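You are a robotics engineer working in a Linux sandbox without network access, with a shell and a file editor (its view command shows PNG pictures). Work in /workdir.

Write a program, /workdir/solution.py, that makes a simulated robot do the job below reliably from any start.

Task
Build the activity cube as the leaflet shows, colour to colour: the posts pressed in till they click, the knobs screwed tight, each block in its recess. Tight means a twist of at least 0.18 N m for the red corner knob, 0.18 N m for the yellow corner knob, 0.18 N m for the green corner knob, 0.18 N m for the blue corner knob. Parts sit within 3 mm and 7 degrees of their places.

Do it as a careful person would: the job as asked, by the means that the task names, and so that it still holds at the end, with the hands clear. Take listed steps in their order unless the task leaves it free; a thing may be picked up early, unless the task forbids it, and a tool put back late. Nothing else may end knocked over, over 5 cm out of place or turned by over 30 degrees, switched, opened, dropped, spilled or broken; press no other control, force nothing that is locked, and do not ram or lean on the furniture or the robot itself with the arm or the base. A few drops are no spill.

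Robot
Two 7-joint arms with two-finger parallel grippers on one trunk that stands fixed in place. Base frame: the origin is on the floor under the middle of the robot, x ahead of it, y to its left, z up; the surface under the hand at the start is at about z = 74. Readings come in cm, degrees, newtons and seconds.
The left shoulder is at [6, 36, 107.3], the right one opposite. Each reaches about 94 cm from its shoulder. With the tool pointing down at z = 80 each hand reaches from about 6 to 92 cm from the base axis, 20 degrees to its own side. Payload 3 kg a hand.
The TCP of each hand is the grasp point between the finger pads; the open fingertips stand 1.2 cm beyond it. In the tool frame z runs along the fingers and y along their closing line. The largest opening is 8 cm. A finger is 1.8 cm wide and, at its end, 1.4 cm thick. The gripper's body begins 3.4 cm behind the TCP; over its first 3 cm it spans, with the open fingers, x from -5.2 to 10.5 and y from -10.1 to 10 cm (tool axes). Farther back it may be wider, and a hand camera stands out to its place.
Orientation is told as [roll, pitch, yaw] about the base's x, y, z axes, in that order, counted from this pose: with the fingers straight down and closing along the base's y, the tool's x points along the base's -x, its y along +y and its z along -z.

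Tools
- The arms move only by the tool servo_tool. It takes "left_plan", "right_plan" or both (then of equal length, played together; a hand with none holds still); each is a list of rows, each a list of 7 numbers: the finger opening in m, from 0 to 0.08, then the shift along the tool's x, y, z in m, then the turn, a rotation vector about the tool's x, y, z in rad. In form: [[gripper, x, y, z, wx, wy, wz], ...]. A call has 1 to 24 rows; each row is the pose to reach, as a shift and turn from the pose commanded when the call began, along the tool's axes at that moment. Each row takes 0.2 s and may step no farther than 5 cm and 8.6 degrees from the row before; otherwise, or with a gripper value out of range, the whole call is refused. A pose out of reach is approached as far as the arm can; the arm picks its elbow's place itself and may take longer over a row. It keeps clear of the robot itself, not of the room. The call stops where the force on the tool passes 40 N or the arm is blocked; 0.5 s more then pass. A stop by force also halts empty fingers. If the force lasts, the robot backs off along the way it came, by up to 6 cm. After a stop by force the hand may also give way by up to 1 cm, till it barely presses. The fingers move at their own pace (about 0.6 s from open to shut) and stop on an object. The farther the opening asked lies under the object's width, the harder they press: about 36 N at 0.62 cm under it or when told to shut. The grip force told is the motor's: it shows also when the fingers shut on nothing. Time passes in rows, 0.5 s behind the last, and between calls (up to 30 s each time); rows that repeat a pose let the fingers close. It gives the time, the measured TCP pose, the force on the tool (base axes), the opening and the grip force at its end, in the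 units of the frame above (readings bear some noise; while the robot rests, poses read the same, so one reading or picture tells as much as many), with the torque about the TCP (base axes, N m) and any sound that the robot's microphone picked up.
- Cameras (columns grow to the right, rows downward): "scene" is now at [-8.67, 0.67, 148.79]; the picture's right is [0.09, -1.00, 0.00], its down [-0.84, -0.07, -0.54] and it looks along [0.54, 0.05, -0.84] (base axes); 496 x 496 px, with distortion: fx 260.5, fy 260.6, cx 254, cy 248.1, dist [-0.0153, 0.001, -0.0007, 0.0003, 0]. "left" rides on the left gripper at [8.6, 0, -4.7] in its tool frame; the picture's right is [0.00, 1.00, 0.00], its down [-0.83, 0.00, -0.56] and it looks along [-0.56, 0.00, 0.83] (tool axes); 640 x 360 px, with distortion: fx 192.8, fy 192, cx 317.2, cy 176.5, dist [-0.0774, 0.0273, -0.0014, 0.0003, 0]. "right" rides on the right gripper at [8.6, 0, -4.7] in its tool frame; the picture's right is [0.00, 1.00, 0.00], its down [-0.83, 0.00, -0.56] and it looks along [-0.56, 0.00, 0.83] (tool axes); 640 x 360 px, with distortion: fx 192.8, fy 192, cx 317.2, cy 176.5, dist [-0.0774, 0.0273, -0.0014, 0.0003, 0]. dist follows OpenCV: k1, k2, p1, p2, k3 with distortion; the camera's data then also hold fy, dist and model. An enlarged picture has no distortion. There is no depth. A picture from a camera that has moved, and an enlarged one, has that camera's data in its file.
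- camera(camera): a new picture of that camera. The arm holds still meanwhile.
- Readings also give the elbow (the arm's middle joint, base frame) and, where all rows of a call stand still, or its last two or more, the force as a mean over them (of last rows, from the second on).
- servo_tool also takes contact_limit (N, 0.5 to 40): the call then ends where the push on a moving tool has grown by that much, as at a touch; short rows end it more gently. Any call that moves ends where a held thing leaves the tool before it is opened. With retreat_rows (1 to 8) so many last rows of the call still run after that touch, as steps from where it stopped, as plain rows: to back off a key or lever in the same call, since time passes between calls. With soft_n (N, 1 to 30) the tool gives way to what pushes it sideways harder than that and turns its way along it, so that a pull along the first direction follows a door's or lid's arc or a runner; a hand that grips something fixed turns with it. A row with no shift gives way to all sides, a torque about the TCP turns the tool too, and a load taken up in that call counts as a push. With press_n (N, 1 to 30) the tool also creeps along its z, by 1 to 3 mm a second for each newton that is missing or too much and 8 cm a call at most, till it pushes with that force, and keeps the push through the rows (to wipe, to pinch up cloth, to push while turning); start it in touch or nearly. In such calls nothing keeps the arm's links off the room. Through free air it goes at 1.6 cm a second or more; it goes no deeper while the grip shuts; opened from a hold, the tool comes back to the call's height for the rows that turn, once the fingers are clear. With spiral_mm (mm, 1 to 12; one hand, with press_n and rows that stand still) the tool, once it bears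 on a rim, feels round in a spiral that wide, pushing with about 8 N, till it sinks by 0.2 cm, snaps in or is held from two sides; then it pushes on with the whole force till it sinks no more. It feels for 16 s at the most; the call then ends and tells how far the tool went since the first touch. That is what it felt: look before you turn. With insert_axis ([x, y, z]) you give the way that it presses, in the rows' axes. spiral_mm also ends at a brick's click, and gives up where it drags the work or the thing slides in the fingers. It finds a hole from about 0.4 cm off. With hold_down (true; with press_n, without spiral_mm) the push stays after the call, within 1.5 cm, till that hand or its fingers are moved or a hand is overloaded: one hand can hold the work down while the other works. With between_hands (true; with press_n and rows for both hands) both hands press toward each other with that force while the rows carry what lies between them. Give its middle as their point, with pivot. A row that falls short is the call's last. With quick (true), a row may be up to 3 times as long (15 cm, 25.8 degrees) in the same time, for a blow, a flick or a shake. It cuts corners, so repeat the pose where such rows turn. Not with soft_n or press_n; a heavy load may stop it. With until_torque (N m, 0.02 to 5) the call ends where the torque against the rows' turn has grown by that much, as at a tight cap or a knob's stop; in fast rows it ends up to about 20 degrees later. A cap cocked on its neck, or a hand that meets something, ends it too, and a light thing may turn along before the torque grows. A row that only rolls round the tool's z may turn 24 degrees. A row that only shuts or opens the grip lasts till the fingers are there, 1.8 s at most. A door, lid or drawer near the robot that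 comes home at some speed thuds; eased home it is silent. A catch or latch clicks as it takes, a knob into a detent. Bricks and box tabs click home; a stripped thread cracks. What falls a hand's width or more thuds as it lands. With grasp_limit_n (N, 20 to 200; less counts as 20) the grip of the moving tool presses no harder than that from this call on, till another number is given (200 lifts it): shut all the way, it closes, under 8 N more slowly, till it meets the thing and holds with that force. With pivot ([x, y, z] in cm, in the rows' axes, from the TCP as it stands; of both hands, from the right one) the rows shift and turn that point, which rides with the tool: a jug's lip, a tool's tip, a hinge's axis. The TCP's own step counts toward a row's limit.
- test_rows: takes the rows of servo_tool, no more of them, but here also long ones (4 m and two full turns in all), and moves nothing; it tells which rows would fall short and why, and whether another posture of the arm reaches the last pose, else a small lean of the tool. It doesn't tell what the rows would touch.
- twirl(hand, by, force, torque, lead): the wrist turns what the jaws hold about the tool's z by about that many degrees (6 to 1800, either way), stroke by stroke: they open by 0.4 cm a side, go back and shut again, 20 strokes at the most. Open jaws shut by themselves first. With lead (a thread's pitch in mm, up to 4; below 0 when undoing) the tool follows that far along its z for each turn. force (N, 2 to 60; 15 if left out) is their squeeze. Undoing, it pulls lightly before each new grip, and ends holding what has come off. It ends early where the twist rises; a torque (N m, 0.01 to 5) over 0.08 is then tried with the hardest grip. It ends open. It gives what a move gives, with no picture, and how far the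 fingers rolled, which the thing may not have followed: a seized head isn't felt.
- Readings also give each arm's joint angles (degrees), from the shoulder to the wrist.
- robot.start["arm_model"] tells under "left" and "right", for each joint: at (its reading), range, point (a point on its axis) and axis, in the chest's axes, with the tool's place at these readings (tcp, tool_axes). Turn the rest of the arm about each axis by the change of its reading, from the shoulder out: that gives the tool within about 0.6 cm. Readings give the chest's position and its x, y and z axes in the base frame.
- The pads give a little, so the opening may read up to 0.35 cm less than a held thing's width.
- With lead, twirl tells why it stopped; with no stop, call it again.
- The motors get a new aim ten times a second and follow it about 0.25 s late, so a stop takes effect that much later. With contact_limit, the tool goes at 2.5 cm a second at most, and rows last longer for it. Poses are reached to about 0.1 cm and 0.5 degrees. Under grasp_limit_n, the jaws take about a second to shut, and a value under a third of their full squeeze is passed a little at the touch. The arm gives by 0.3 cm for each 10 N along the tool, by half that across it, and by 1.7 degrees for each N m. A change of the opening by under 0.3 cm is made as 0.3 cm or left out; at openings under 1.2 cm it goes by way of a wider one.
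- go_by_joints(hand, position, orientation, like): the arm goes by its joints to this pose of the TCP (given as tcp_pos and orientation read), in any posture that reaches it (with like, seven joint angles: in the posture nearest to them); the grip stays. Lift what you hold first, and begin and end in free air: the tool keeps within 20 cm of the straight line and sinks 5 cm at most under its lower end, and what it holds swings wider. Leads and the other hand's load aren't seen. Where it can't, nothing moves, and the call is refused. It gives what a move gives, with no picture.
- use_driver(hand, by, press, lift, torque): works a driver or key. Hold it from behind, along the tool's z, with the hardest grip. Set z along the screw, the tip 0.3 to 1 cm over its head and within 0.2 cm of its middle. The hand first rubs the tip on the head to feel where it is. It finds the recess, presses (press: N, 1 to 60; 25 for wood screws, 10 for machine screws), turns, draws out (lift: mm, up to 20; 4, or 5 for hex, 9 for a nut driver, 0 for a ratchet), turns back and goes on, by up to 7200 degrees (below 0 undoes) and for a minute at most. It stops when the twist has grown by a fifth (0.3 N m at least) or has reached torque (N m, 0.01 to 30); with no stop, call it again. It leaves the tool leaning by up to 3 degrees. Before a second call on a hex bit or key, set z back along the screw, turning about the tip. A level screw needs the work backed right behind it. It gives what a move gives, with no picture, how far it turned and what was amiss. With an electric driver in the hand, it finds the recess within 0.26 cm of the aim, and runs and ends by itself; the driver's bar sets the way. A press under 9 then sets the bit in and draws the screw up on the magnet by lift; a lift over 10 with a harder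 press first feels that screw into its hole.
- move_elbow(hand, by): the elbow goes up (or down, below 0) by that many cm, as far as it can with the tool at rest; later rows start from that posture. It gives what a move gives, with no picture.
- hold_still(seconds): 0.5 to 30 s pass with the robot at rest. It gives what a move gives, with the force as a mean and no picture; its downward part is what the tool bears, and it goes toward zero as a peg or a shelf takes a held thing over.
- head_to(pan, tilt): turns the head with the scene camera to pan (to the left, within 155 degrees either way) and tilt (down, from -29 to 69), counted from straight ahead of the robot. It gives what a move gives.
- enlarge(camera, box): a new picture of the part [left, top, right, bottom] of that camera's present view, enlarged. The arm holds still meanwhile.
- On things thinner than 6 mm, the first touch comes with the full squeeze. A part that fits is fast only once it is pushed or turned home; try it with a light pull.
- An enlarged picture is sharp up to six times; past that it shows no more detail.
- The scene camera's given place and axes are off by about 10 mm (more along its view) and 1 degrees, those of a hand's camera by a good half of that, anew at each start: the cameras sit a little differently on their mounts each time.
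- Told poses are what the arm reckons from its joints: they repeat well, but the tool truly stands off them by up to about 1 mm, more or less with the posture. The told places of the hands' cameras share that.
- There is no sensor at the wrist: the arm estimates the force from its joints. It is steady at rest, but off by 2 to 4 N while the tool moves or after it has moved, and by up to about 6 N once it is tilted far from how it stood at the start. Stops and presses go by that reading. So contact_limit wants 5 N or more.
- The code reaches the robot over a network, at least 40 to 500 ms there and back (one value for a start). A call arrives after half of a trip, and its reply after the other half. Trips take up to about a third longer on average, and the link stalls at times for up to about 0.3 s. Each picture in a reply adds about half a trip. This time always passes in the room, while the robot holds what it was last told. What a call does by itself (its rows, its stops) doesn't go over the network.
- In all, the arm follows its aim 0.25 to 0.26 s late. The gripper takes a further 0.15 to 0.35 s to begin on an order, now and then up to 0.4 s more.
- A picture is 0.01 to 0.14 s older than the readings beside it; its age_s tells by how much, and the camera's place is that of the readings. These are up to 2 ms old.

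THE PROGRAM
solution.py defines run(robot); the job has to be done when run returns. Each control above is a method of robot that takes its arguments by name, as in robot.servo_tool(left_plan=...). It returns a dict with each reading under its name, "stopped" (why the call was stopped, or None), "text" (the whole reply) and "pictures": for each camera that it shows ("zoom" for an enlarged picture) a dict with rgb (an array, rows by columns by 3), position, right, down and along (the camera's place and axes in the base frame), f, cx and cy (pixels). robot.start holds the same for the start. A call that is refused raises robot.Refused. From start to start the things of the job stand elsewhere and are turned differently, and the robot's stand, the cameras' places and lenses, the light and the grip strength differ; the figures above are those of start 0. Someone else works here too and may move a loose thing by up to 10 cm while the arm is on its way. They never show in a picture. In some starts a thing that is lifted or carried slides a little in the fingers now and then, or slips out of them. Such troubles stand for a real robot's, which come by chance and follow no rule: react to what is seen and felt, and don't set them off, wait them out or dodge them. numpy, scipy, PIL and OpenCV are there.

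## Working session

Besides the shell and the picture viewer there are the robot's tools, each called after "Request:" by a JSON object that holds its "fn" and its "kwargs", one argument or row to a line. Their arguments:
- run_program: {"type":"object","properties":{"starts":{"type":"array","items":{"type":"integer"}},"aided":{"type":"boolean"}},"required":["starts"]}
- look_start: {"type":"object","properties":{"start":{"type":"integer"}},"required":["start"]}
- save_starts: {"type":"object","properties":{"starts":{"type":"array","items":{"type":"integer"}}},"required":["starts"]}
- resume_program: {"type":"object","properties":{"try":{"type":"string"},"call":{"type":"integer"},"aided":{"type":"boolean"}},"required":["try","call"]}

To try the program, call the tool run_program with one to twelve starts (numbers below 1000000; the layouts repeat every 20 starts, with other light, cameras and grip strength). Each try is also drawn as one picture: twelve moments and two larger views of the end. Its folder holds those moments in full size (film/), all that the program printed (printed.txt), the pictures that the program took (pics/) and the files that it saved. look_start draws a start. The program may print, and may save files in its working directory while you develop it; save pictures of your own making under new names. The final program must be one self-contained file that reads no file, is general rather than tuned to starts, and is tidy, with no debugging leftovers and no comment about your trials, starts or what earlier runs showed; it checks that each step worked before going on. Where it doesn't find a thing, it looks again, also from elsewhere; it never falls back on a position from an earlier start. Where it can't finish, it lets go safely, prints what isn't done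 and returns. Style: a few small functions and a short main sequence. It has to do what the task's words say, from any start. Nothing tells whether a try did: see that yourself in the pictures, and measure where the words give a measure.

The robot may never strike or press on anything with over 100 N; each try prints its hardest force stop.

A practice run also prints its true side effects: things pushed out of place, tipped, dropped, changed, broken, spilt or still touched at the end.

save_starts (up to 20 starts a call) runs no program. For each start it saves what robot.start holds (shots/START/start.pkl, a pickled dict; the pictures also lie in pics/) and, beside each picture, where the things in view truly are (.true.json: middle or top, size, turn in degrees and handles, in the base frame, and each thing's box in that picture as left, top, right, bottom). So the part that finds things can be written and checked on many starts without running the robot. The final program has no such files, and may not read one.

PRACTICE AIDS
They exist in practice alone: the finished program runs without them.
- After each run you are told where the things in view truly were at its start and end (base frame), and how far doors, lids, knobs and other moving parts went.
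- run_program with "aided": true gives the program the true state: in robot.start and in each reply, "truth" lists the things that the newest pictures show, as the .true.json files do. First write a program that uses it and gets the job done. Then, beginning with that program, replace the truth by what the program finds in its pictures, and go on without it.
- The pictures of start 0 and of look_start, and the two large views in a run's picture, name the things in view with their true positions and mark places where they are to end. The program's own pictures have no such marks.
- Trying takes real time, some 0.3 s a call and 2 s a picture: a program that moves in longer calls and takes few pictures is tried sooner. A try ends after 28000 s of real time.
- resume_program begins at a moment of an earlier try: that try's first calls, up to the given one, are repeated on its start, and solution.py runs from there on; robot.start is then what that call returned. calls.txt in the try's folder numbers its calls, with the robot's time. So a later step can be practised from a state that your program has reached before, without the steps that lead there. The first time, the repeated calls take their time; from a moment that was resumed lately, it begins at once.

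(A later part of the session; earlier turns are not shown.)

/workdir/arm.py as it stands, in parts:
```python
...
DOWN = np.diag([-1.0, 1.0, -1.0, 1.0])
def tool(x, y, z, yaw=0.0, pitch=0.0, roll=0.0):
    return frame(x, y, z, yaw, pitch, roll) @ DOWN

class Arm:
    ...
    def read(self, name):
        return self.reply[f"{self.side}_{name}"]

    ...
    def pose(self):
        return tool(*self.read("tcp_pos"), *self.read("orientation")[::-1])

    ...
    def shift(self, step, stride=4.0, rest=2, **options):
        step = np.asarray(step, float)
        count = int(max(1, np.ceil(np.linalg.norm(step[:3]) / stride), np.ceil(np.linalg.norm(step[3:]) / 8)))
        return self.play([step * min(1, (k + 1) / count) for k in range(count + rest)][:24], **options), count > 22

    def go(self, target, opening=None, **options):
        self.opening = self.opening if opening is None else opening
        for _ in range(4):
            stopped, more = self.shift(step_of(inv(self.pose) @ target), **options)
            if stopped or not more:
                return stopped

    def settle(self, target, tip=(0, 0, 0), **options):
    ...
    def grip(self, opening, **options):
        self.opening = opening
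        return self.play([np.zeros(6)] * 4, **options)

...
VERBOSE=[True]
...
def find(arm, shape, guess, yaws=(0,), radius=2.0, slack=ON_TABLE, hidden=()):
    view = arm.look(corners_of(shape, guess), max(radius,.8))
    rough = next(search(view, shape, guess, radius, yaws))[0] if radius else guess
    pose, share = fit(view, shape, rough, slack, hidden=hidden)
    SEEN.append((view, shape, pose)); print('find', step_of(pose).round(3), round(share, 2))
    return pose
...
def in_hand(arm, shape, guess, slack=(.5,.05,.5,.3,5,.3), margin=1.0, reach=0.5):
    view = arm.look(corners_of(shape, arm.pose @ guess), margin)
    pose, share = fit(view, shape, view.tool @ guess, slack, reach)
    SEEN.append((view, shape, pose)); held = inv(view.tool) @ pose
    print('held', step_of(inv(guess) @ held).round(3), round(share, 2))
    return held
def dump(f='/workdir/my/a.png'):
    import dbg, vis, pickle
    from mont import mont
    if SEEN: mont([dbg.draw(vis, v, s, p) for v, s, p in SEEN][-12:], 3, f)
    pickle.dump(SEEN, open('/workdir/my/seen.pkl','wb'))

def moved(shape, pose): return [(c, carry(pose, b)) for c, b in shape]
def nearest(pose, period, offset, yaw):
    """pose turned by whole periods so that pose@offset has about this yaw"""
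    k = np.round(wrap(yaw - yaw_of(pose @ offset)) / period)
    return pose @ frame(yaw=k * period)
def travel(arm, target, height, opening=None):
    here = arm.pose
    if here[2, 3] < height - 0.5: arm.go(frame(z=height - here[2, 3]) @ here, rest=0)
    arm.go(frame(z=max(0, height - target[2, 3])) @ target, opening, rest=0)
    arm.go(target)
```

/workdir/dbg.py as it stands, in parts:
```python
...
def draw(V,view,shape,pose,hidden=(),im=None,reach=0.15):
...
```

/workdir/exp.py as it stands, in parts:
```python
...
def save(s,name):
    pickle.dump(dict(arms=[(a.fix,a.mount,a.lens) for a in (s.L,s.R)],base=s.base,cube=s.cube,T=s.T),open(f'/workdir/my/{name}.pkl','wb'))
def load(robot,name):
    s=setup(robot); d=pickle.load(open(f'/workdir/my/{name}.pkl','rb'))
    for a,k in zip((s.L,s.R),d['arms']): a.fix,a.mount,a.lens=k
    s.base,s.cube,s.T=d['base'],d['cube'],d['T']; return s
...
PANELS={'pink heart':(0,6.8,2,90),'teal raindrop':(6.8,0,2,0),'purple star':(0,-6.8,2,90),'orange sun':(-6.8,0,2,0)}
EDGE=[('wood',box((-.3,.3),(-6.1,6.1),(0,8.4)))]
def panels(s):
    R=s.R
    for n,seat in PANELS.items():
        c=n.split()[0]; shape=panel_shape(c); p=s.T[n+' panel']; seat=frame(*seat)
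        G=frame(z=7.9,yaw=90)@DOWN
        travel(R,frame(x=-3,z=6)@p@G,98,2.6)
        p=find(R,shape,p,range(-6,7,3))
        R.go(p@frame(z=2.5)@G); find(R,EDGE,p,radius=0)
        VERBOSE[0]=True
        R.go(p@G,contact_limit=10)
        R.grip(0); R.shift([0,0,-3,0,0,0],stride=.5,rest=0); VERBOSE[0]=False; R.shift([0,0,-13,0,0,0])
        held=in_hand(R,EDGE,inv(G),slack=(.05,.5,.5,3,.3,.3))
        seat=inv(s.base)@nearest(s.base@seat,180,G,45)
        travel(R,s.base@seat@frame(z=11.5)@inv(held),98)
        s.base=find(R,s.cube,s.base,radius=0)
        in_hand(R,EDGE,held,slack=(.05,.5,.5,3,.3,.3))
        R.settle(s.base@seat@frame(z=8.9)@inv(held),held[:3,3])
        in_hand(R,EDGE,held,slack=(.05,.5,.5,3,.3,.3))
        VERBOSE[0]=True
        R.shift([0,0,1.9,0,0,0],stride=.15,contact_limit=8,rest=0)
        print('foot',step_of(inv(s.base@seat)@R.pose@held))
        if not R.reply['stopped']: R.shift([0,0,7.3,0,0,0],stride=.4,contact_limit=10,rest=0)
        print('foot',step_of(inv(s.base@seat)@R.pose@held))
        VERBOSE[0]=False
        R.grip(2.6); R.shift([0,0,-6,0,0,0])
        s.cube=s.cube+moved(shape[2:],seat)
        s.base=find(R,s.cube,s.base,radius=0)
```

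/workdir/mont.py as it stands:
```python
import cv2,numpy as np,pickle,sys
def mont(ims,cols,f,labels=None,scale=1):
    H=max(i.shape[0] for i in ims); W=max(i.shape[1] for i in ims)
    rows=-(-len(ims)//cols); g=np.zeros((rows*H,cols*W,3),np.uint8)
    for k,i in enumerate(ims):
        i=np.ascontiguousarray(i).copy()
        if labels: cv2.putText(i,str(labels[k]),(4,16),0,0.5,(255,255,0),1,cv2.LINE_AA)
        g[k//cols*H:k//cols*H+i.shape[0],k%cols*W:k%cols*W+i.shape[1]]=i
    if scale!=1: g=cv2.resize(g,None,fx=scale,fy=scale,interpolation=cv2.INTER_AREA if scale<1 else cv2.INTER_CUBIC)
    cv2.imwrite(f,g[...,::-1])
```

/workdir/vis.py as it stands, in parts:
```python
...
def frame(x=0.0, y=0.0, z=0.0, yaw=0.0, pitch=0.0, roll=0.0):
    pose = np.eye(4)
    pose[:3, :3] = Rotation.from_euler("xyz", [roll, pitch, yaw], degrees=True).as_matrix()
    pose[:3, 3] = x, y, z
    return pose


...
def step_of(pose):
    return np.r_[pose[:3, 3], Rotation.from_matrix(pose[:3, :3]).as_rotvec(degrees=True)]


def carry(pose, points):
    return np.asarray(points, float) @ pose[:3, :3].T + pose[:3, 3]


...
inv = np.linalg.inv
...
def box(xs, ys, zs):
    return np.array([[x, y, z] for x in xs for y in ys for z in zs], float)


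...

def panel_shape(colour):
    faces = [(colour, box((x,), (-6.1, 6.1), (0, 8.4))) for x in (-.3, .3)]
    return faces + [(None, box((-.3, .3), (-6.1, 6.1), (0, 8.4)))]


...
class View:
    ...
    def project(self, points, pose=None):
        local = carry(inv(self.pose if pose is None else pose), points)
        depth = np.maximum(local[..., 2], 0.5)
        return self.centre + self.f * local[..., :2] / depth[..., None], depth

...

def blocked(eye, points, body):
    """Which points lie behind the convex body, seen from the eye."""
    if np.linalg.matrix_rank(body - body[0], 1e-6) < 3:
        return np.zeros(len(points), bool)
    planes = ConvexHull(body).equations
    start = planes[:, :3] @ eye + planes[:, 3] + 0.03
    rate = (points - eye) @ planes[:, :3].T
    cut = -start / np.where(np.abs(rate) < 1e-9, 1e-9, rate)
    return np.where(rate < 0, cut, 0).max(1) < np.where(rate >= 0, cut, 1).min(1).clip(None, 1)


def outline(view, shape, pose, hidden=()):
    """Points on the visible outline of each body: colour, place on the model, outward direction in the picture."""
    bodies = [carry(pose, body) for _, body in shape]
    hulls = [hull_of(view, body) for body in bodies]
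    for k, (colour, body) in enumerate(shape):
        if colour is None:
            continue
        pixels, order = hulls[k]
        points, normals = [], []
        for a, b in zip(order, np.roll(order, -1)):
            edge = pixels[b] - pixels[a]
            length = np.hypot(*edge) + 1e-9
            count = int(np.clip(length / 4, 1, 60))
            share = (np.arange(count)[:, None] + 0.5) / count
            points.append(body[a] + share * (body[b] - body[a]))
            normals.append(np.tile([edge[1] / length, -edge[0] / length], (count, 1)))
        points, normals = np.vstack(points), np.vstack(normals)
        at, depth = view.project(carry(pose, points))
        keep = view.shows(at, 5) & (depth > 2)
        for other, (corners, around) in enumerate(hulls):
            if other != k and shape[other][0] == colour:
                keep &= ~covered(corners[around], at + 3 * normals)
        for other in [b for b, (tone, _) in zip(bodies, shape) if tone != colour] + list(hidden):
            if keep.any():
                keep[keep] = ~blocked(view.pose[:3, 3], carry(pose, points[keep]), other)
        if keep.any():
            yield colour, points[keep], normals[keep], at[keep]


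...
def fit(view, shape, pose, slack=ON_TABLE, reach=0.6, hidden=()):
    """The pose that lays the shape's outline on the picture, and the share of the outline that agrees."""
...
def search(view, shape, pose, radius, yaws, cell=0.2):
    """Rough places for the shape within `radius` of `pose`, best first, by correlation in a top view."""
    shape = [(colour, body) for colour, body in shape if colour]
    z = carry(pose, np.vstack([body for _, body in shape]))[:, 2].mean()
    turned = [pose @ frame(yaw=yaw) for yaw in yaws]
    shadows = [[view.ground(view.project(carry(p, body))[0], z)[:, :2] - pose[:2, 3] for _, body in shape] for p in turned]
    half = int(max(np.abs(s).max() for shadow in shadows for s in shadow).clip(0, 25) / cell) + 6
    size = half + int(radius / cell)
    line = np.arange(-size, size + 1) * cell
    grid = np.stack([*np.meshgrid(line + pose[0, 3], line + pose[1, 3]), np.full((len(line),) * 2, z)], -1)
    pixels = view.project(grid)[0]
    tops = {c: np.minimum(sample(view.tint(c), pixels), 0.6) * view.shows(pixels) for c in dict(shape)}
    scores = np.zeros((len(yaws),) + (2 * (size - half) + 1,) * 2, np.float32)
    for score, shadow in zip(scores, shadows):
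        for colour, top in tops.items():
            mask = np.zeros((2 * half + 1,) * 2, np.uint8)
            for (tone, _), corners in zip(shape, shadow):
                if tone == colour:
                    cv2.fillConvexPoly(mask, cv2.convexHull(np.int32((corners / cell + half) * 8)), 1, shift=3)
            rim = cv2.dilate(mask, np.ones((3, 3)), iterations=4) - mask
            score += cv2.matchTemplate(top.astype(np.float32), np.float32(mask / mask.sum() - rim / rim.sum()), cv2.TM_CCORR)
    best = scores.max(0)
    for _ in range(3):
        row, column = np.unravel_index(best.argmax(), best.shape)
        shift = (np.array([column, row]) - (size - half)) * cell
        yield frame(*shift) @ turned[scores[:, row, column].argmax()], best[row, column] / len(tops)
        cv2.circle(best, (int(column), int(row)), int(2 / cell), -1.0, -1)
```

```bash
cd /workdir && cat runs/010_start1/printed.txt | cut -c1-220
```

```text
fix [ 0.682 -0.17   0.015  0.043  0.432 -0.995 -0.129  0.844  0.     0.     0.     0.252] 0.0294 0.0157
fix [0.012 0.307 0.297 0.626 0.129 0.196 0.015 0.058 0.    0.    0.    0.167] 0.0245 0.0125
find [ 56.801 -31.499  74.4     0.      0.      0.109] 1.0
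held [ 0.084 -0.073  0.049  0.037 -1.15   0.022] 0.97
find [55.023  1.917 74.     0.     0.     4.184] 0.95
held [-0.001 -0.003 -0.01  -0.009  0.099 -0.018] 0.97
servo_tool 104.4 [61.42, 9.29, 84.01] [0.1, 1.0, 3.9] F [-0.5, 2.4, 2.4] T [-0.33, 0.03, 0.02] w 2.21 38.0 stopped in row 12 (right hand): the force on the tool changed by as much as was asked; the commanded pose now  
foot [ 0.042  0.027  0.149  0.128 -0.051 -0.282]
servo_tool 106.2 [61.43, 9.32, 83.99] [0.0, 0.9, 3.9] F [-1.6, 0.3, 9.0] T [-0.3, 0.03, 0.02] w 2.21 38.1  
servo_tool 108.0 [61.35, 9.31, 83.87] [0.1, 0.5, 3.9] F [-3.5, -1.4, 12.8] T [-0.25, -0.14, -0.04] w 2.21 38.0  ['heard: snap']
foot [ 0.053  0.052  0.009  0.127 -0.551 -0.281]
find [55.026  1.918 74.     0.     0.     4.21 ] 0.97
find [ 44.41  -31.548  74.4     0.      0.      0.084] 1.0
held [ 0.016 -0.059  0.012  0.126 -0.651 -0.012] 0.95
find [54.993  1.928 74.     0.     0.     4.192] 0.97
held [-0.007 -0.008  0.006 -0.043 -0.012  0.095] 0.97
servo_tool 141.5 [62.43, -4.25, 84.03] [0.0, 0.9, 4.1] F [0.2, -1.7, 7.1] T [0.09, 0.2, 0.02] w 2.21 38.0  
foot [ 0.032  0.028  0.149  0.083  0.237 -0.009]
servo_tool 143.3 [62.42, -4.24, 84.03] [0.0, 0.7, 4.1] F [0.9, -2.2, 8.3] T [0.07, 0.12, 0.03] w 2.21 37.8  
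servo_tool 145.2 [62.44, -4.25, 84.01] [0.1, 0.7, 4.1] F [-0.6, -1.9, 14.9] T [0.11, 0.22, 0.05] w 2.21 38.0  
servo_tool 147.0 [62.45, -4.26, 83.92] [0.0, 0.5, 4.1] F [-4.3, -4.3, 20.8] T [-0.01, 0.07, 0.03] w 2.21 38.5  ['heard: snap']
foot [ 0.115  0.017  0.039  0.082 -0.163 -0.009]
find [55.03   1.929 74.     0.     0.     4.3  ] 0.96
find [ 63.027 -31.515  74.4     0.      0.      0.171] 1.0
held [ 0.06  -0.063  0.031  0.101 -0.706 -0.047] 0.97
find [55.076  1.96  74.     0.     0.     4.435] 0.59
held [ 0.009 -0.006 -0.    -0.026  0.005 -0.009] 0.95
servo_tool 180.6 [48.9, -5.2, 84.02] [-0.2, 1.1, 4.8] F [0.8, 1.0, 2.8] T [-0.11, 0.11, -0.02] w 2.18 38.2 stopped in row 12 (right hand): the force on the tool changed by as much as was asked; the commanded pose now  
foot [-0.015  0.038  0.151 -0.126  0.399  0.311]
servo_tool 182.4 [48.89, -5.18, 83.99] [-0.3, 1.0, 4.8] F [-1.0, -0.8, 8.5] T [-0.17, -0.05, 0.0] w 2.18 38.4  
servo_tool 184.3 [48.79, -5.24, 83.88] [-0.1, 0.7, 4.8] F [-10.7, -8.0, 16.5] T [0.25, -0.37, -0.15] w 2.21 38.4  ['heard: snap']
foot [-0.065  0.023  0.011 -0.025 -0.001  0.31 ]
find [55.055  1.979 74.     0.     0.     4.371] 0.94
find [ 50.61  -31.557  74.4     0.      0.      0.14 ] 1.0
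held [ 0.101 -0.018 -0.045  0.35  -0.716 -0.098] 0.97
find [55.119  1.934 74.     0.     0.     4.272] 0.68
held [-0.    -0.015  0.003 -0.073  0.047 -0.141] 0.95
servo_tool 218.0 [47.86, 8.31, 84.09] [-0.3, 0.7, 4.5] F [1.6, -0.4, 0.5] T [0.02, 0.11, 0.0] w 2.18 38.5 stopped in row 12 (right hand): the force on the tool changed by as much as was asked; the commanded pose now  
foot [ 0.026  0.018  0.147 -0.024  0.031 -0.01 ]
servo_tool 219.8 [47.85, 8.34, 84.07] [-0.2, 0.6, 4.5] F [-0.6, 0.7, 9.2] T [-0.06, -0.04, -0.02] w 2.18 38.3  
servo_tool 221.6 [47.77, 8.31, 83.95] [-0.2, 0.5, 4.5] F [-3.9, -2.5, 15.1] T [0.04, -0.04, -0.08] w 2.18 37.9  ['heard: snap']
foot [-0.032  0.041  0.007  0.077 -0.169 -0.011]
find [55.08   1.968 74.     0.     0.     4.326] 0.93
TIME 226.2
find [ 50.027 -20.955  74.4     0.      0.      0.332] 0.19
find [ 49.87  -21.084  74.4     0.      0.     -0.016] 0.29
servo_tool 238.5 [50.0, -20.95, 82.32] [-0.2, 0.1, 90.3] F [1.1, -0.6, 1.6] T [0.1, 0.25, 0.08] w 2.6 0.0  
servo_tool 240.6 [50.02, -20.95, 82.34] [-0.3, 0.0, 90.3] F [2.8, -0.4, 4.1] T [0.1, 0.31, 0.05] w 0.52 37.8  
servo_tool 242.7 [50.05, -20.94, 85.31] [-0.2, 0.1, 90.2] F [1.7, 0.3, 0.4] T [-0.01, 0.14, -0.14] w 0.52 38.0  
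held [ 0.068  0.277 -0.322  2.69   0.09   0.259] 0.76
find [55.072  1.964 74.     0.     0.     4.338] 0.84
held [ 0.012 -0.155  0.144 -1.322 -0.118 -0.084] 0.69
held [ 0.007 -0.18   0.136 -1.314 -0.08  -0.073] 0.78
servo_tool 256.4 [54.65, 8.86, 92.13] [-0.3, 3.1, 4.0] F [0.2, 1.3, 2.4] T [-0.06, -0.06, 0.01] w 0.52 38.0 stopped in row 11 (right hand): the force on the tool changed by as much as was asked; the commanded pose now  
foot [ 0.002 -0.068  7.906 -0.411 -0.201 -0.066]
foot [ 0.002 -0.068  7.906 -0.411 -0.201 -0.066]
find [55.082  1.981 74.     0.     0.     4.345] 0.91
find [ 62.201 -20.943  74.4     0.      0.     -2.549] 0.21
find [ 62.552 -20.867  74.4     0.      0.      0.664] 0.42
servo_tool 271.0 [62.18, -20.97, 82.35] [0.0, 0.1, 87.3] F [-0.5, -0.2, 1.0] T [-0.06, 0.02, -0.02] w 2.63 0.1  
servo_tool 273.1 [62.18, -20.97, 82.37] [0.0, 0.0, 87.3] F [-0.6, -1.3, 2.4] T [0.06, 0.05, -0.02] w 0.52 38.4  
servo_tool 275.1 [62.2, -20.97, 85.35] [0.0, 0.1, 87.3] F [-0.3, -0.2, 1.3] T [0.05, -0.04, -0.14] w 0.52 38.1  
held [ 0.05   0.168 -0.404 -1.226  0.176  0.165] 0.88
find [55.091  1.961 74.     0.     0.     4.359] 0.83
held [-0.006 -0.448  0.012  1.14   0.067 -0.018] 0.76
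held [-0.014  0.031  0.038  1.297  0.134  0.009] 0.7
servo_tool 289.7 [61.84, 2.18, 91.25] [0.2, -1.3, 94.3] F [-0.6, 0.9, -0.3] T [0.05, -0.08, -0.16] w 0.52 38.4  
foot [-0.033  0.061  6.952  0.075  0.374  0.113]
servo_tool 294.3 [61.86, 2.34, 84.04] [0.2, -1.2, 94.3] F [0.1, 1.5, 2.5] T [-0.11, -0.03, 0.0] w 0.52 37.9  
foot [-0.     0.205 -0.259 -0.025  0.374  0.113]
find [55.063  1.959 74.     0.     0.     4.319] 0.93
find [ 43.403 -20.245  74.4     0.      0.     -6.247] 0.13
find [ 43.602 -20.238  74.4     0.      0.     -2.683] 0.43
servo_tool 309.6 [43.36, -20.16, 82.36] [0.2, 0.2, 84.0] F [-0.5, -1.4, 0.9] T [0.12, 0.02, 0.09] w 2.63 0.0  
servo_tool 311.6 [43.35, -20.16, 82.35] [0.2, 0.2, 84.0] F [-0.3, 1.7, 1.8] T [-0.19, 0.04, 0.07] w 0.52 38.0  
servo_tool 313.7 [43.38, -20.13, 85.4] [0.2, 0.2, 84.0] F [0.3, -1.2, 0.7] T [0.2, 0.16, -0.12] w 0.52 37.8  
held [ 0.07   0.081 -0.462 -0.548  0.044  0.212] 0.9
find [55.05   1.958 74.     0.     0.     4.399] 0.81
held [ 0.004 -0.347  0.074  0.281  0.006 -0.066] 0.71
held [ 0.003 -0.132  0.128 -0.272  0.011 -0.071] 0.67
servo_tool 327.5 [55.47, -4.7, 91.3] [-0.3, -0.7, 3.9] F [-1.6, 0.2, -1.5] T [0.09, -0.11, -0.13] w 0.52 37.8  
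foot [-0.014  0.09   6.94   0.151 -0.258 -0.289]
servo_tool 332.1 [55.51, -4.72, 84.03] [-0.3, -0.7, 3.9] F [0.1, 0.5, 4.2] T [0.0, 0.12, -0.01] w 0.52 38.2  
foot [ 0.009  0.128 -0.33   0.151 -0.258 -0.289]
find [55.061  1.962 74.     0.     0.     4.39 ] 0.9
find [ 55.724 -20.991  74.4     0.      0.     -5.764] 0.39
find [ 55.715 -21.223  74.4     0.      0.     -5.609] 0.68
servo_tool 347.8 [55.64, -21.04, 82.31] [-0.2, 0.1, 84.4] F [0.0, -0.8, 1.2] T [0.24, 0.08, -0.05] w 2.63 0.1  
servo_tool 349.8 [55.65, -21.05, 82.31] [0.3, 0.1, 84.4] F [0.1, 0.9, 0.7] T [0.08, 0.14, -0.07] w 0.52 37.9  
servo_tool 351.8 [55.75, -21.05, 85.31] [0.3, 0.1, 84.5] F [1.7, -1.0, 1.7] T [0.24, 0.27, -0.08] w 0.0 27.3 stopped in row 6 (right hand): the held thing left the tool; the commanded pose is now the measured one 
held [-0. -0. -0. -0.  0. -0.] 0.0
find [55.099  1.967 74.     0.     0.     4.403] 0.93
held [-0.126 -0.633  1.335 -2.445  0.354 -0.51 ] 0.1
held [-0.028  0.024  0.377  4.775 -0.128 -0.065] 0.1
servo_tool 364.9 [48.32, 1.44, 90.89] [0.1, 0.2, 94.4] F [0.4, -0.6, 2.1] T [0.17, 0.07, -0.04] w 0.0 28.0  
foot [-0.013 -0.032  6.99  -0.2    0.1   -0.003]
servo_tool 369.5 [48.32, 1.46, 83.56] [0.0, 0.2, 94.4] F [-0.2, -0.7, 0.3] T [0.11, 0.01, -0.01] w 0.0 28.0  
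foot [ 0.002 -0.012 -0.34  -0.2    0.    -0.003]
find [55.08   1.981 74.     0.     0.     4.399] 0.95
TIME 373.5
```

View /workdir/runs/010_start1/film.png

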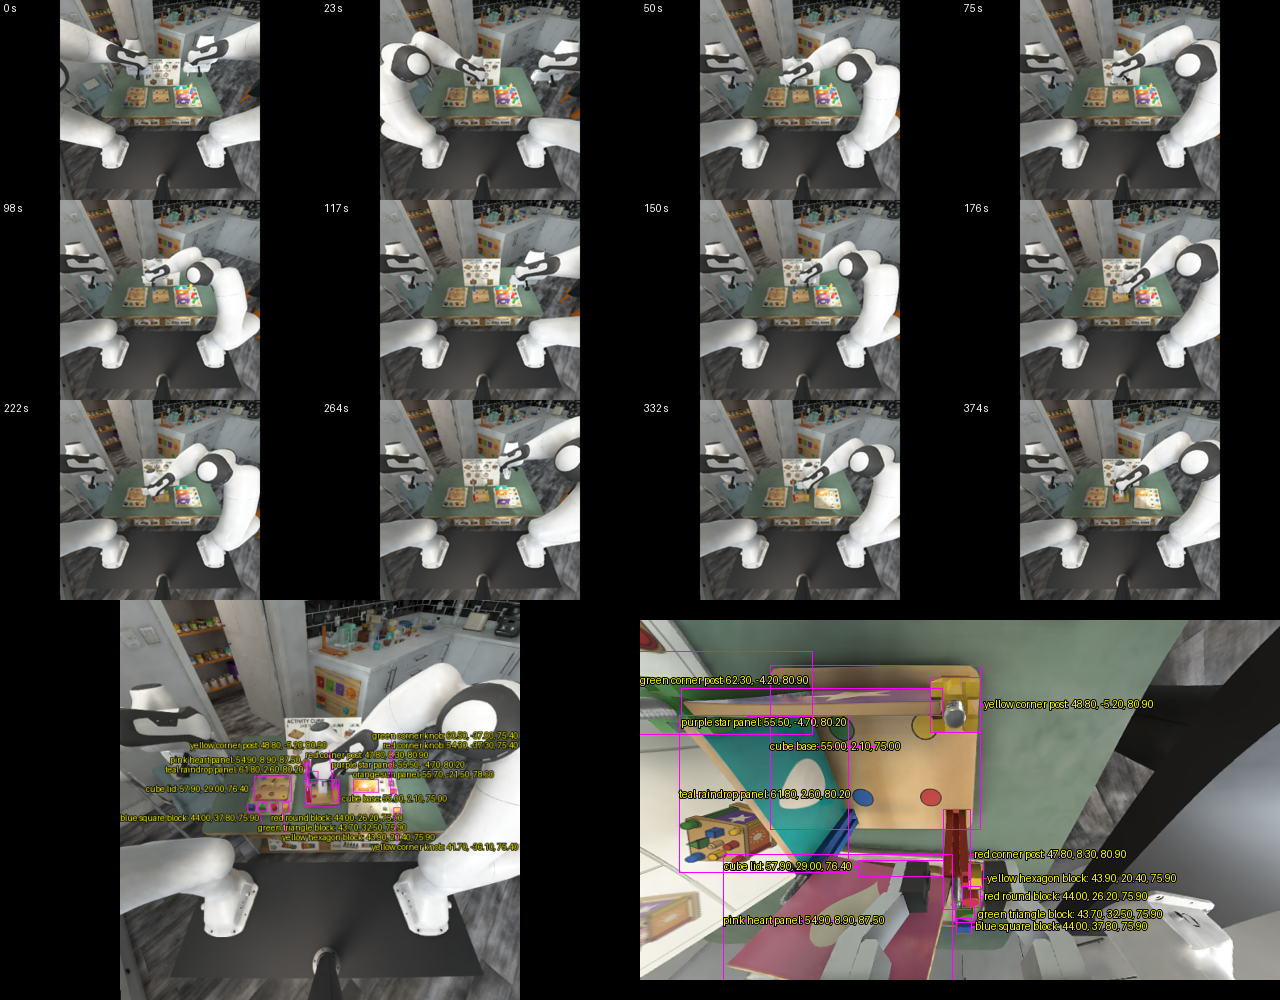

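```bash
cd /workdir && cat > my/v1.py <<'E'
import sys; sys.path.insert(0,'/workdir')
import pickle,dbg,vis
from mont import mont
S=pickle.load(open('my/seen.pkl','rb'))
print(len(S),S[0][0].rgb.shape)
mont([dbg.draw(vis,v,s,p) for v,s,p in [S[i] for i in (0,1,2,3,4,5,7,8)]],2,'my/a.png')
E
python my/v1.py; cp my/seen.pkl my/seen_panels.pkl; cat runs/010_start1/calls.txt | cut -c1-100 | sed -n 125,150p
```

```text
28 (358, 640, 3)
125 226.2 s servo_tool
126 226.5 s enlarge
127 228.6 s servo_tool
128 231.7 s servo_tool
129 233.6 s servo_tool
130 233.9 s enlarge
131 235.8 s servo_tool
132 236.1 s enlarge
133 238.5 s servo_tool
134 240.6 s servo_tool
135 242.7 s servo_tool
136 244.7 s servo_tool
137 245.0 s enlarge
138 248.4 s servo_tool
139 249.8 s servo_tool
140 250.1 s enlarge
141 251.1 s enlarge
142 252.7 s servo_tool
143 253.1 s enlarge
144 256.4 s servo_tool
145 258.4 s servo_tool
146 260.0 s servo_tool
147 260.4 s enlarge
148 264.1 s servo_tool
149 266.0 s servo_tool
150 266.3 s enlarge
```

View /workdir/my/a.png

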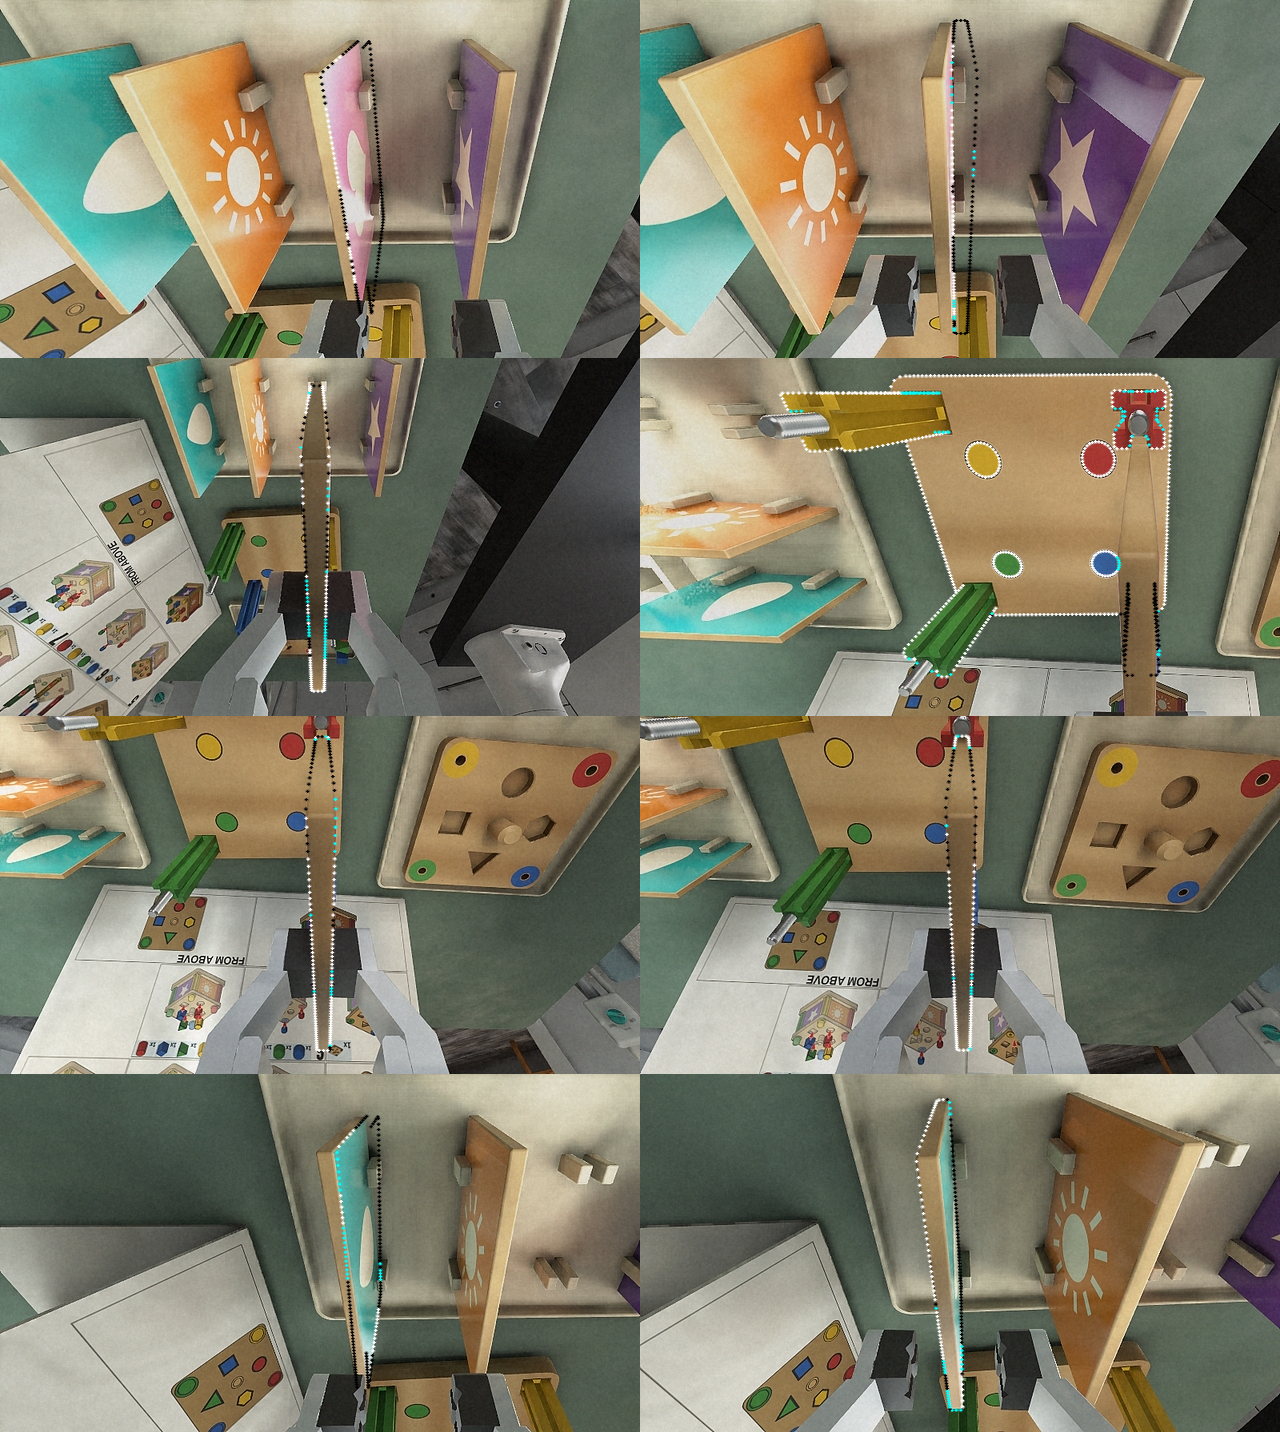

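```bash
cd /workdir && cat > my/v1.py <<'E'
import sys; sys.path.insert(0,'/workdir')
import pickle,dbg,vis
from arm import *
from mont import mont
S=pickle.load(open('my/seen_panels.pkl','rb'))
G=frame(z=7.9,yaw=90)@DOWN
ims=[]
for i in (2,4,5,9,11,12,16,18,19):
    v=S[i][0]; P=v.tool@inv(G)
    # which end is near
    pts=np.array([[0,-6.1,0],[0,-6.1,8.4],[0,6.1,8.4]])
    px,d=v.project(carry(P,pts)); print(i,px.round(1).tolist(),d.round(1),v.f)
    c=int(px[1,0]); im=v.rgb[:,c-35:c+35].astype(np.uint8)
    im=cv2.resize(im,None,fx=2,fy=3,interpolation=cv2.INTER_CUBIC)
    for p in px: cv2.line(im,(0,int(p[1]*3+1)),(25,int(p[1]*3+1)),(255,0,0),1)
    ims.append(im)
mont(ims,9,'my/a.png')
E
python my/v1.py
```

```text
2 [[318.1, 23.5], [319.8, 102.5], [318.7, 334.8]] [11.6  4.6 11.3] 240.2
4 [[323.7, 18.9], [325.4, 99.2], [324.3, 335.8]] [11.6  4.6 11.3] 244.6
5 [[323.7, 18.9], [325.4, 99.2], [324.3, 335.8]] [11.6  4.6 11.3] 244.6
9 [[318.1, 23.5], [319.8, 102.5], [318.7, 334.8]] [11.6  4.6 11.3] 240.2
11 [[322.6, 21.7], [324.3, 104.0], [323.2, 346.4]] [11.6  4.6 11.3] 250.6
12 [[322.6, 21.7], [324.3, 104.0], [323.2, 346.4]] [11.6  4.6 11.3] 250.6
16 [[318.1, 23.5], [319.8, 102.5], [318.7, 334.8]] [11.6  4.6 11.3] 240.2
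18 [[323.2, 23.4], [324.9, 105.5], [323.8, 347.1]] [11.6  4.6 11.3] 249.8
19 [[323.2, 23.4], [324.9, 105.5], [323.8, 347.1]] [11.6  4.6 11.3] 249.8
```

View /workdir/my/a.png

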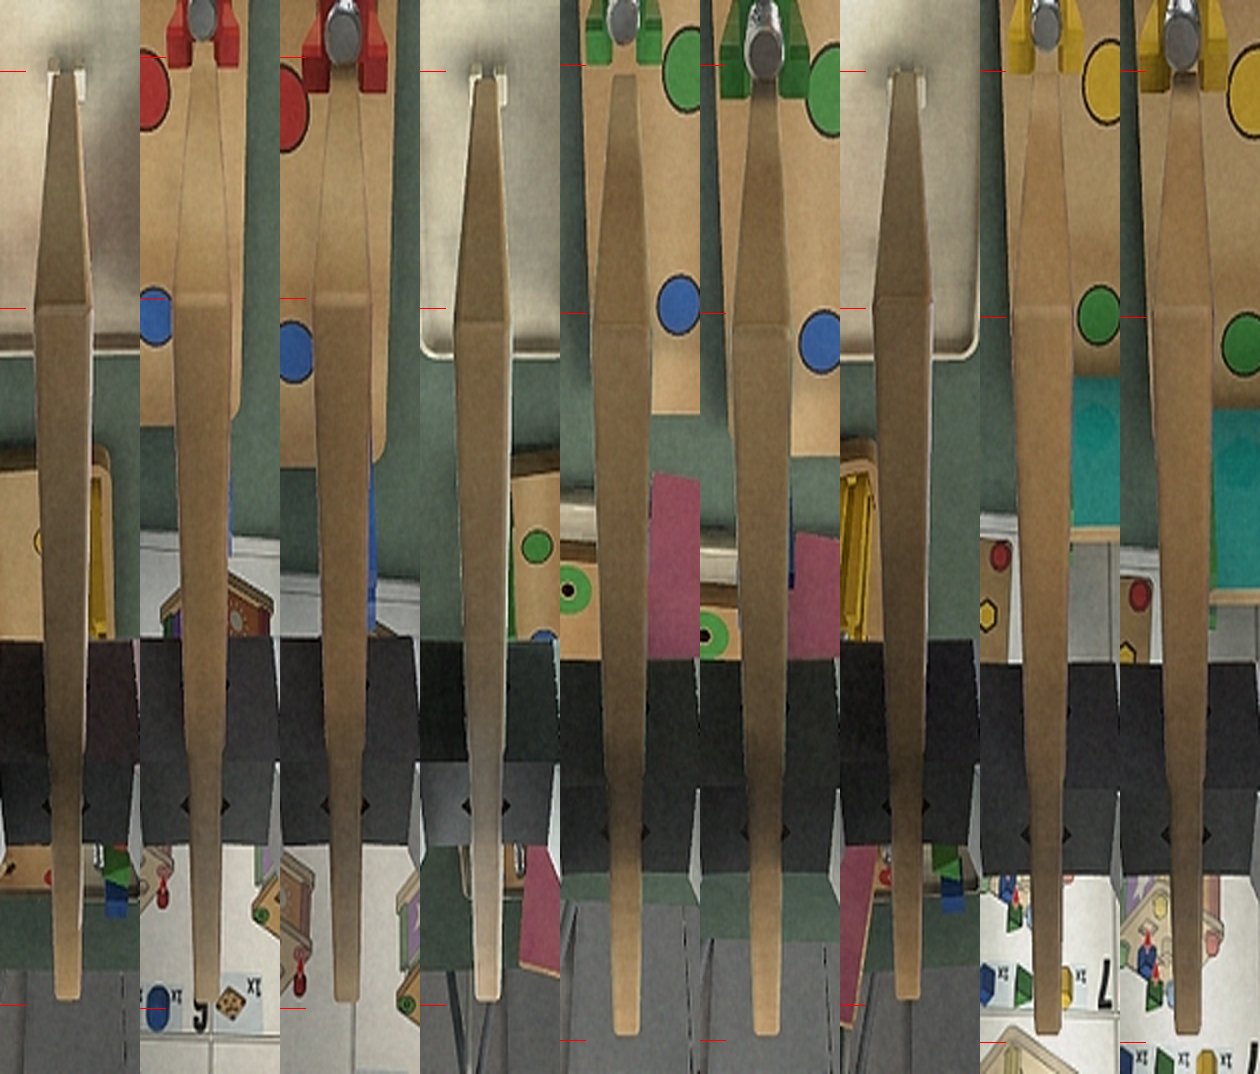

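```bash
cd /workdir && python - <<'E'
import re
s=open('vis.py').read()
s=s.replace('''    faces = [(colour, box((x,), (-6.1, 6.1), (0, 8.4))) for x in (-.3, .3)]
    return faces + [(None, box((-.3, .3), (-6.1, 6.1), (0, 8.4)))]''','''    return [(colour, box((x,), (-6.07, 6.07), (0.03, 8.37))) for x in (-.28, .28)] + [(None, BOARD)]''')
s=s.replace('''def panel_shape(colour):''','''BOARD = box((-.275, .275), (-6.1, 6.1), (0, 8.4))


def panel_shape(colour):''')
s=s.replace('''def outline(view, shape, pose, hidden=()):
    """Points on the visible outline of each body: colour, place on the model, outward direction in the picture."""
''','''def facing(view, shape, pose):
    """The shape without those painted faces that are hidden from this view."""
    eye = carry(inv(pose), view.pose[:3, 3])
    solids = [body for colour, body in shape if colour is None]
    return [(colour, body) for colour, body in shape
            if not (colour and flat(body) and any(blocked(eye, body.mean(0)[None], solid)[0] for solid in solids))]


def outline(view, shape, pose, hidden=()):
    """Points on the visible outline of each body: colour, place on the model, outward direction in the picture."""
    shape = facing(view, shape, pose)
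''')
s=s.replace('''    if np.linalg.matrix_rank(body - body[0], 1e-6) < 3:
''','''    if flat(body):
''')
s=s.replace('''def blocked(eye''','''def flat(body):
    return np.linalg.matrix_rank(body - body[0], 1e-6) < 3


def blocked(eye''')
s=s.replace("shape = [(colour, body) for colour, body in shape if colour]\n    z =","shape = [(colour, body) for colour, body in facing(view, shape, pose) if colour]\n    z =")
open('vis.py','w').write(s)
E
cat > my/v1.py <<'E'
import sys; sys.path.insert(0,'/workdir')
import pickle,dbg,vis
from arm import *
from mont import mont
np.set_printoptions(suppress=True,precision=3,linewidth=200)
S=pickle.load(open('my/seen_panels.pkl','rb'))
G=frame(z=7.9,yaw=90)@DOWN
for t in (.26,.275,.29):
  E=[('wood',box((-t,t),(-6.1,6.1),(0,8.4)))]
  for i in (2,9,16):
    v=S[i][0]; P=v.tool@inv(G)
    p,sh=fit(v,E,P,(.05,.5,.5,3,.3,.3),.5); print(t,i,step_of(inv(P)@p),sh)
ims=[]
for i,c,x in ((0,'pink',50.6),(7,'teal',63),(14,'purple',43.4),(21,'orange',55.7)):
    v=S[i][0]; sh=panel_shape(c); g=frame(x,-21,74.4)
    r=list(search(v,sh,g,2,range(-6,7,3))); p,share=fit(v,sh,r[0][0]); print(c,[round(k[1],2) for k in r],step_of(r[0][0]),step_of(p),share)
    ims.append(dbg.draw(vis,v,sh,p))
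mont(ims,2,'my/a.png')
E
python my/v1.py
```

```text
0.26 2 [ 0.07  -0.203  0.028 -0.524  0.093  0.132] 0.725
0.26 9 [ 0.046 -0.156  0.098 -1.665  0.173  0.161] 0.8670886075949367
0.26 16 [ 0.067 -0.062  0.142  0.433  0.013  0.201] 0.86875
0.275 2 [ 0.065  0.055 -0.177  1.532  0.106  0.212] 0.732484076433121
0.275 9 [ 0.047  0.1   -0.063 -0.46   0.172  0.188] 0.9230769230769231
0.275 16 [ 0.065 -0.006 -0.079  0.111  0.043  0.211] 0.9113924050632911
0.29 2 [ 0.064  0.104 -0.217  1.79   0.116  0.238] 0.7548387096774194
0.29 9 [ 0.049  0.19  -0.129  0.037  0.155  0.204] 0.9171974522292994
0.29 16 [ 0.067  0.206 -0.214  1.123  0.044  0.233] 0.9102564102564102
pink [np.float32(0.05), np.float32(0.04), np.float32(0.03)] [ 50.6 -21.   74.4   0.    0.    0. ] [ 50.614 -20.97   74.4     0.      0.      0.378] 0.2357142857142857
teal [np.float32(0.15), np.float32(0.11), np.float32(0.09)] [ 62.4 -21.2  74.4   0.    0.    0. ] [ 62.546 -20.866  74.4     0.      0.      0.811] 0.48175182481751827
purple [np.float32(0.07), np.float32(0.07), np.float32(0.0)] [ 43.6 -20.4  74.4   0.    0.   -3. ] [ 43.619 -20.233  74.4     0.      0.     -2.509] 0.3533834586466165
orange [np.float32(0.11), np.float32(0.1), np.float32(0.04)] [ 55.5 -20.8  74.4   0.    0.   -6. ] [ 55.484 -21.772  74.4     0.      0.     -6.706] 0.37777777777777777
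```

View /workdir/my/a.png

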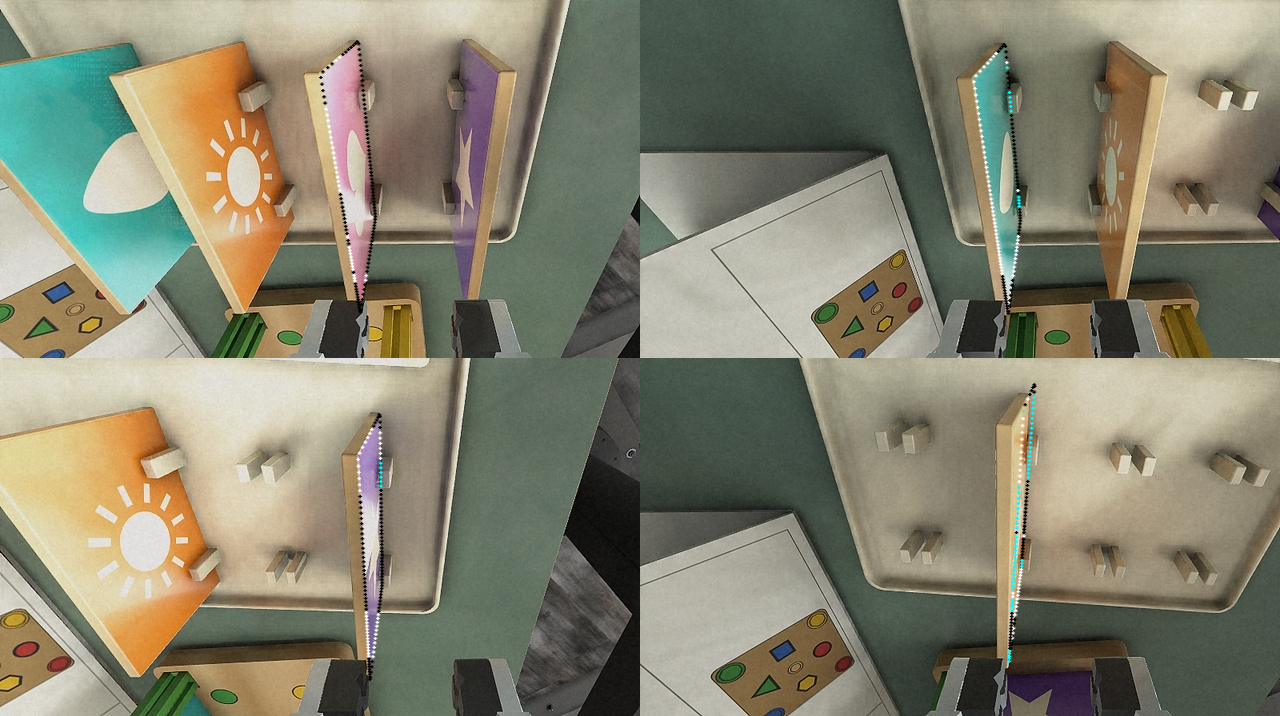

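```bash
cd /workdir && python - <<'E'
s=open('vis.py').read()
s=s.replace('''    return [(colour, box((x,), (-6.07, 6.07), (0.03, 8.37))) for x in (-.28, .28)] + [(None, BOARD)]''','''    faces = [(colour, box((x,), (-6.07, 6.07), (0.03, 8.37))) for x in (-.275, .275)]
    rims = [BOARD[BOARD[:, 2] > 0], BOARD[BOARD[:, 1] > 0], BOARD[BOARD[:, 1] < 0]]
    return faces + [("wood", rim) for rim in rims] + [(None, BOARD)]''')
open('vis.py','w').write(s)
s=open('exp.py').read()
i=s.index("EDGE=")
s=s[:i]+'''def panels(s):
    R=s.R
    for n,seat in PANELS.items():
        c=n.split()[0]; shape=panel_shape(c); p=s.T[n+' panel']; seat=frame(*seat)
        G=frame(z=7.5,yaw=90)@DOWN
        travel(R,frame(x=-7,z=8)@p@G,98,2.6)
        p=find(R,shape,p,range(-6,7,3))
        R.go(p@frame(z=3)@G); p=find(R,shape,p,radius=0)
        R.settle(p@frame(z=1.8)@G)
        VERBOSE[0]=True
        R.go(frame(z=-1.8)@R.pose,contact_limit=10); held=inv(R.pose)@p
        R.grip(0); R.shift([0,0,-3,0,0,0],stride=.5,rest=0); VERBOSE[0]=False; R.shift([0,0,-13,0,0,0])
        in_hand(R,shape,held,slack=(.1,.5,.5,3,.3,.3))
        out=frame(*(seat[:3,3]*[.6,.6,0]))
        seat=inv(s.base)@nearest(s.base@seat,180,G,45)
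        travel(R,s.base@out@seat@frame(z=11.5)@inv(held),98)
        s.base=find(R,s.cube,s.base,radius=0)
        h=in_hand(R,shape,held,slack=(.1,.5,.5,3,.3,.3))
        held=held@frame(x=(inv(held)@h)[0,3])
        R.go(s.base@seat@frame(z=11.5)@inv(held))
        R.settle(s.base@seat@frame(z=8.9)@inv(held),held[:3,3])
        VERBOSE[0]=True
        R.shift([0,0,1.9,0,0,0],stride=.15,contact_limit=8,rest=0)
        print('foot',step_of(inv(s.base@seat)@R.pose@held))
        if not R.reply['stopped']: R.shift([0,0,7.3,0,0,0],stride=.4,contact_limit=10,rest=0)
        print('foot',step_of(inv(s.base@seat)@R.pose@held))
        VERBOSE[0]=False
        R.grip(2.6); R.shift([0,0,-6,0,0,0])
        s.cube=s.cube+moved(shape[-1:],seat)
        s.base=find(R,s.cube,s.base,radius=0)
'''
open('exp.py','w').write(s)
E
cat > solution.py <<'E'
import sys; sys.path.insert(0,'/workdir')
from exp import *
def run(robot):
    s=load(robot,'posts'); VERBOSE[0]=False
    try:
        panels(s); save(s,'panels'); print('TIME',s.R.reply['time_s'])
    finally: dump()
E
sed -n 120,126p runs/010_start1/calls.txt
```

```text
120 214.5 s servo_tool
121 218.0 s servo_tool
122 219.8 s servo_tool
123 221.6 s servo_tool
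124 224.6 s servo_tool
125 226.2 s servo_tool
126 226.5 s enlarge
```

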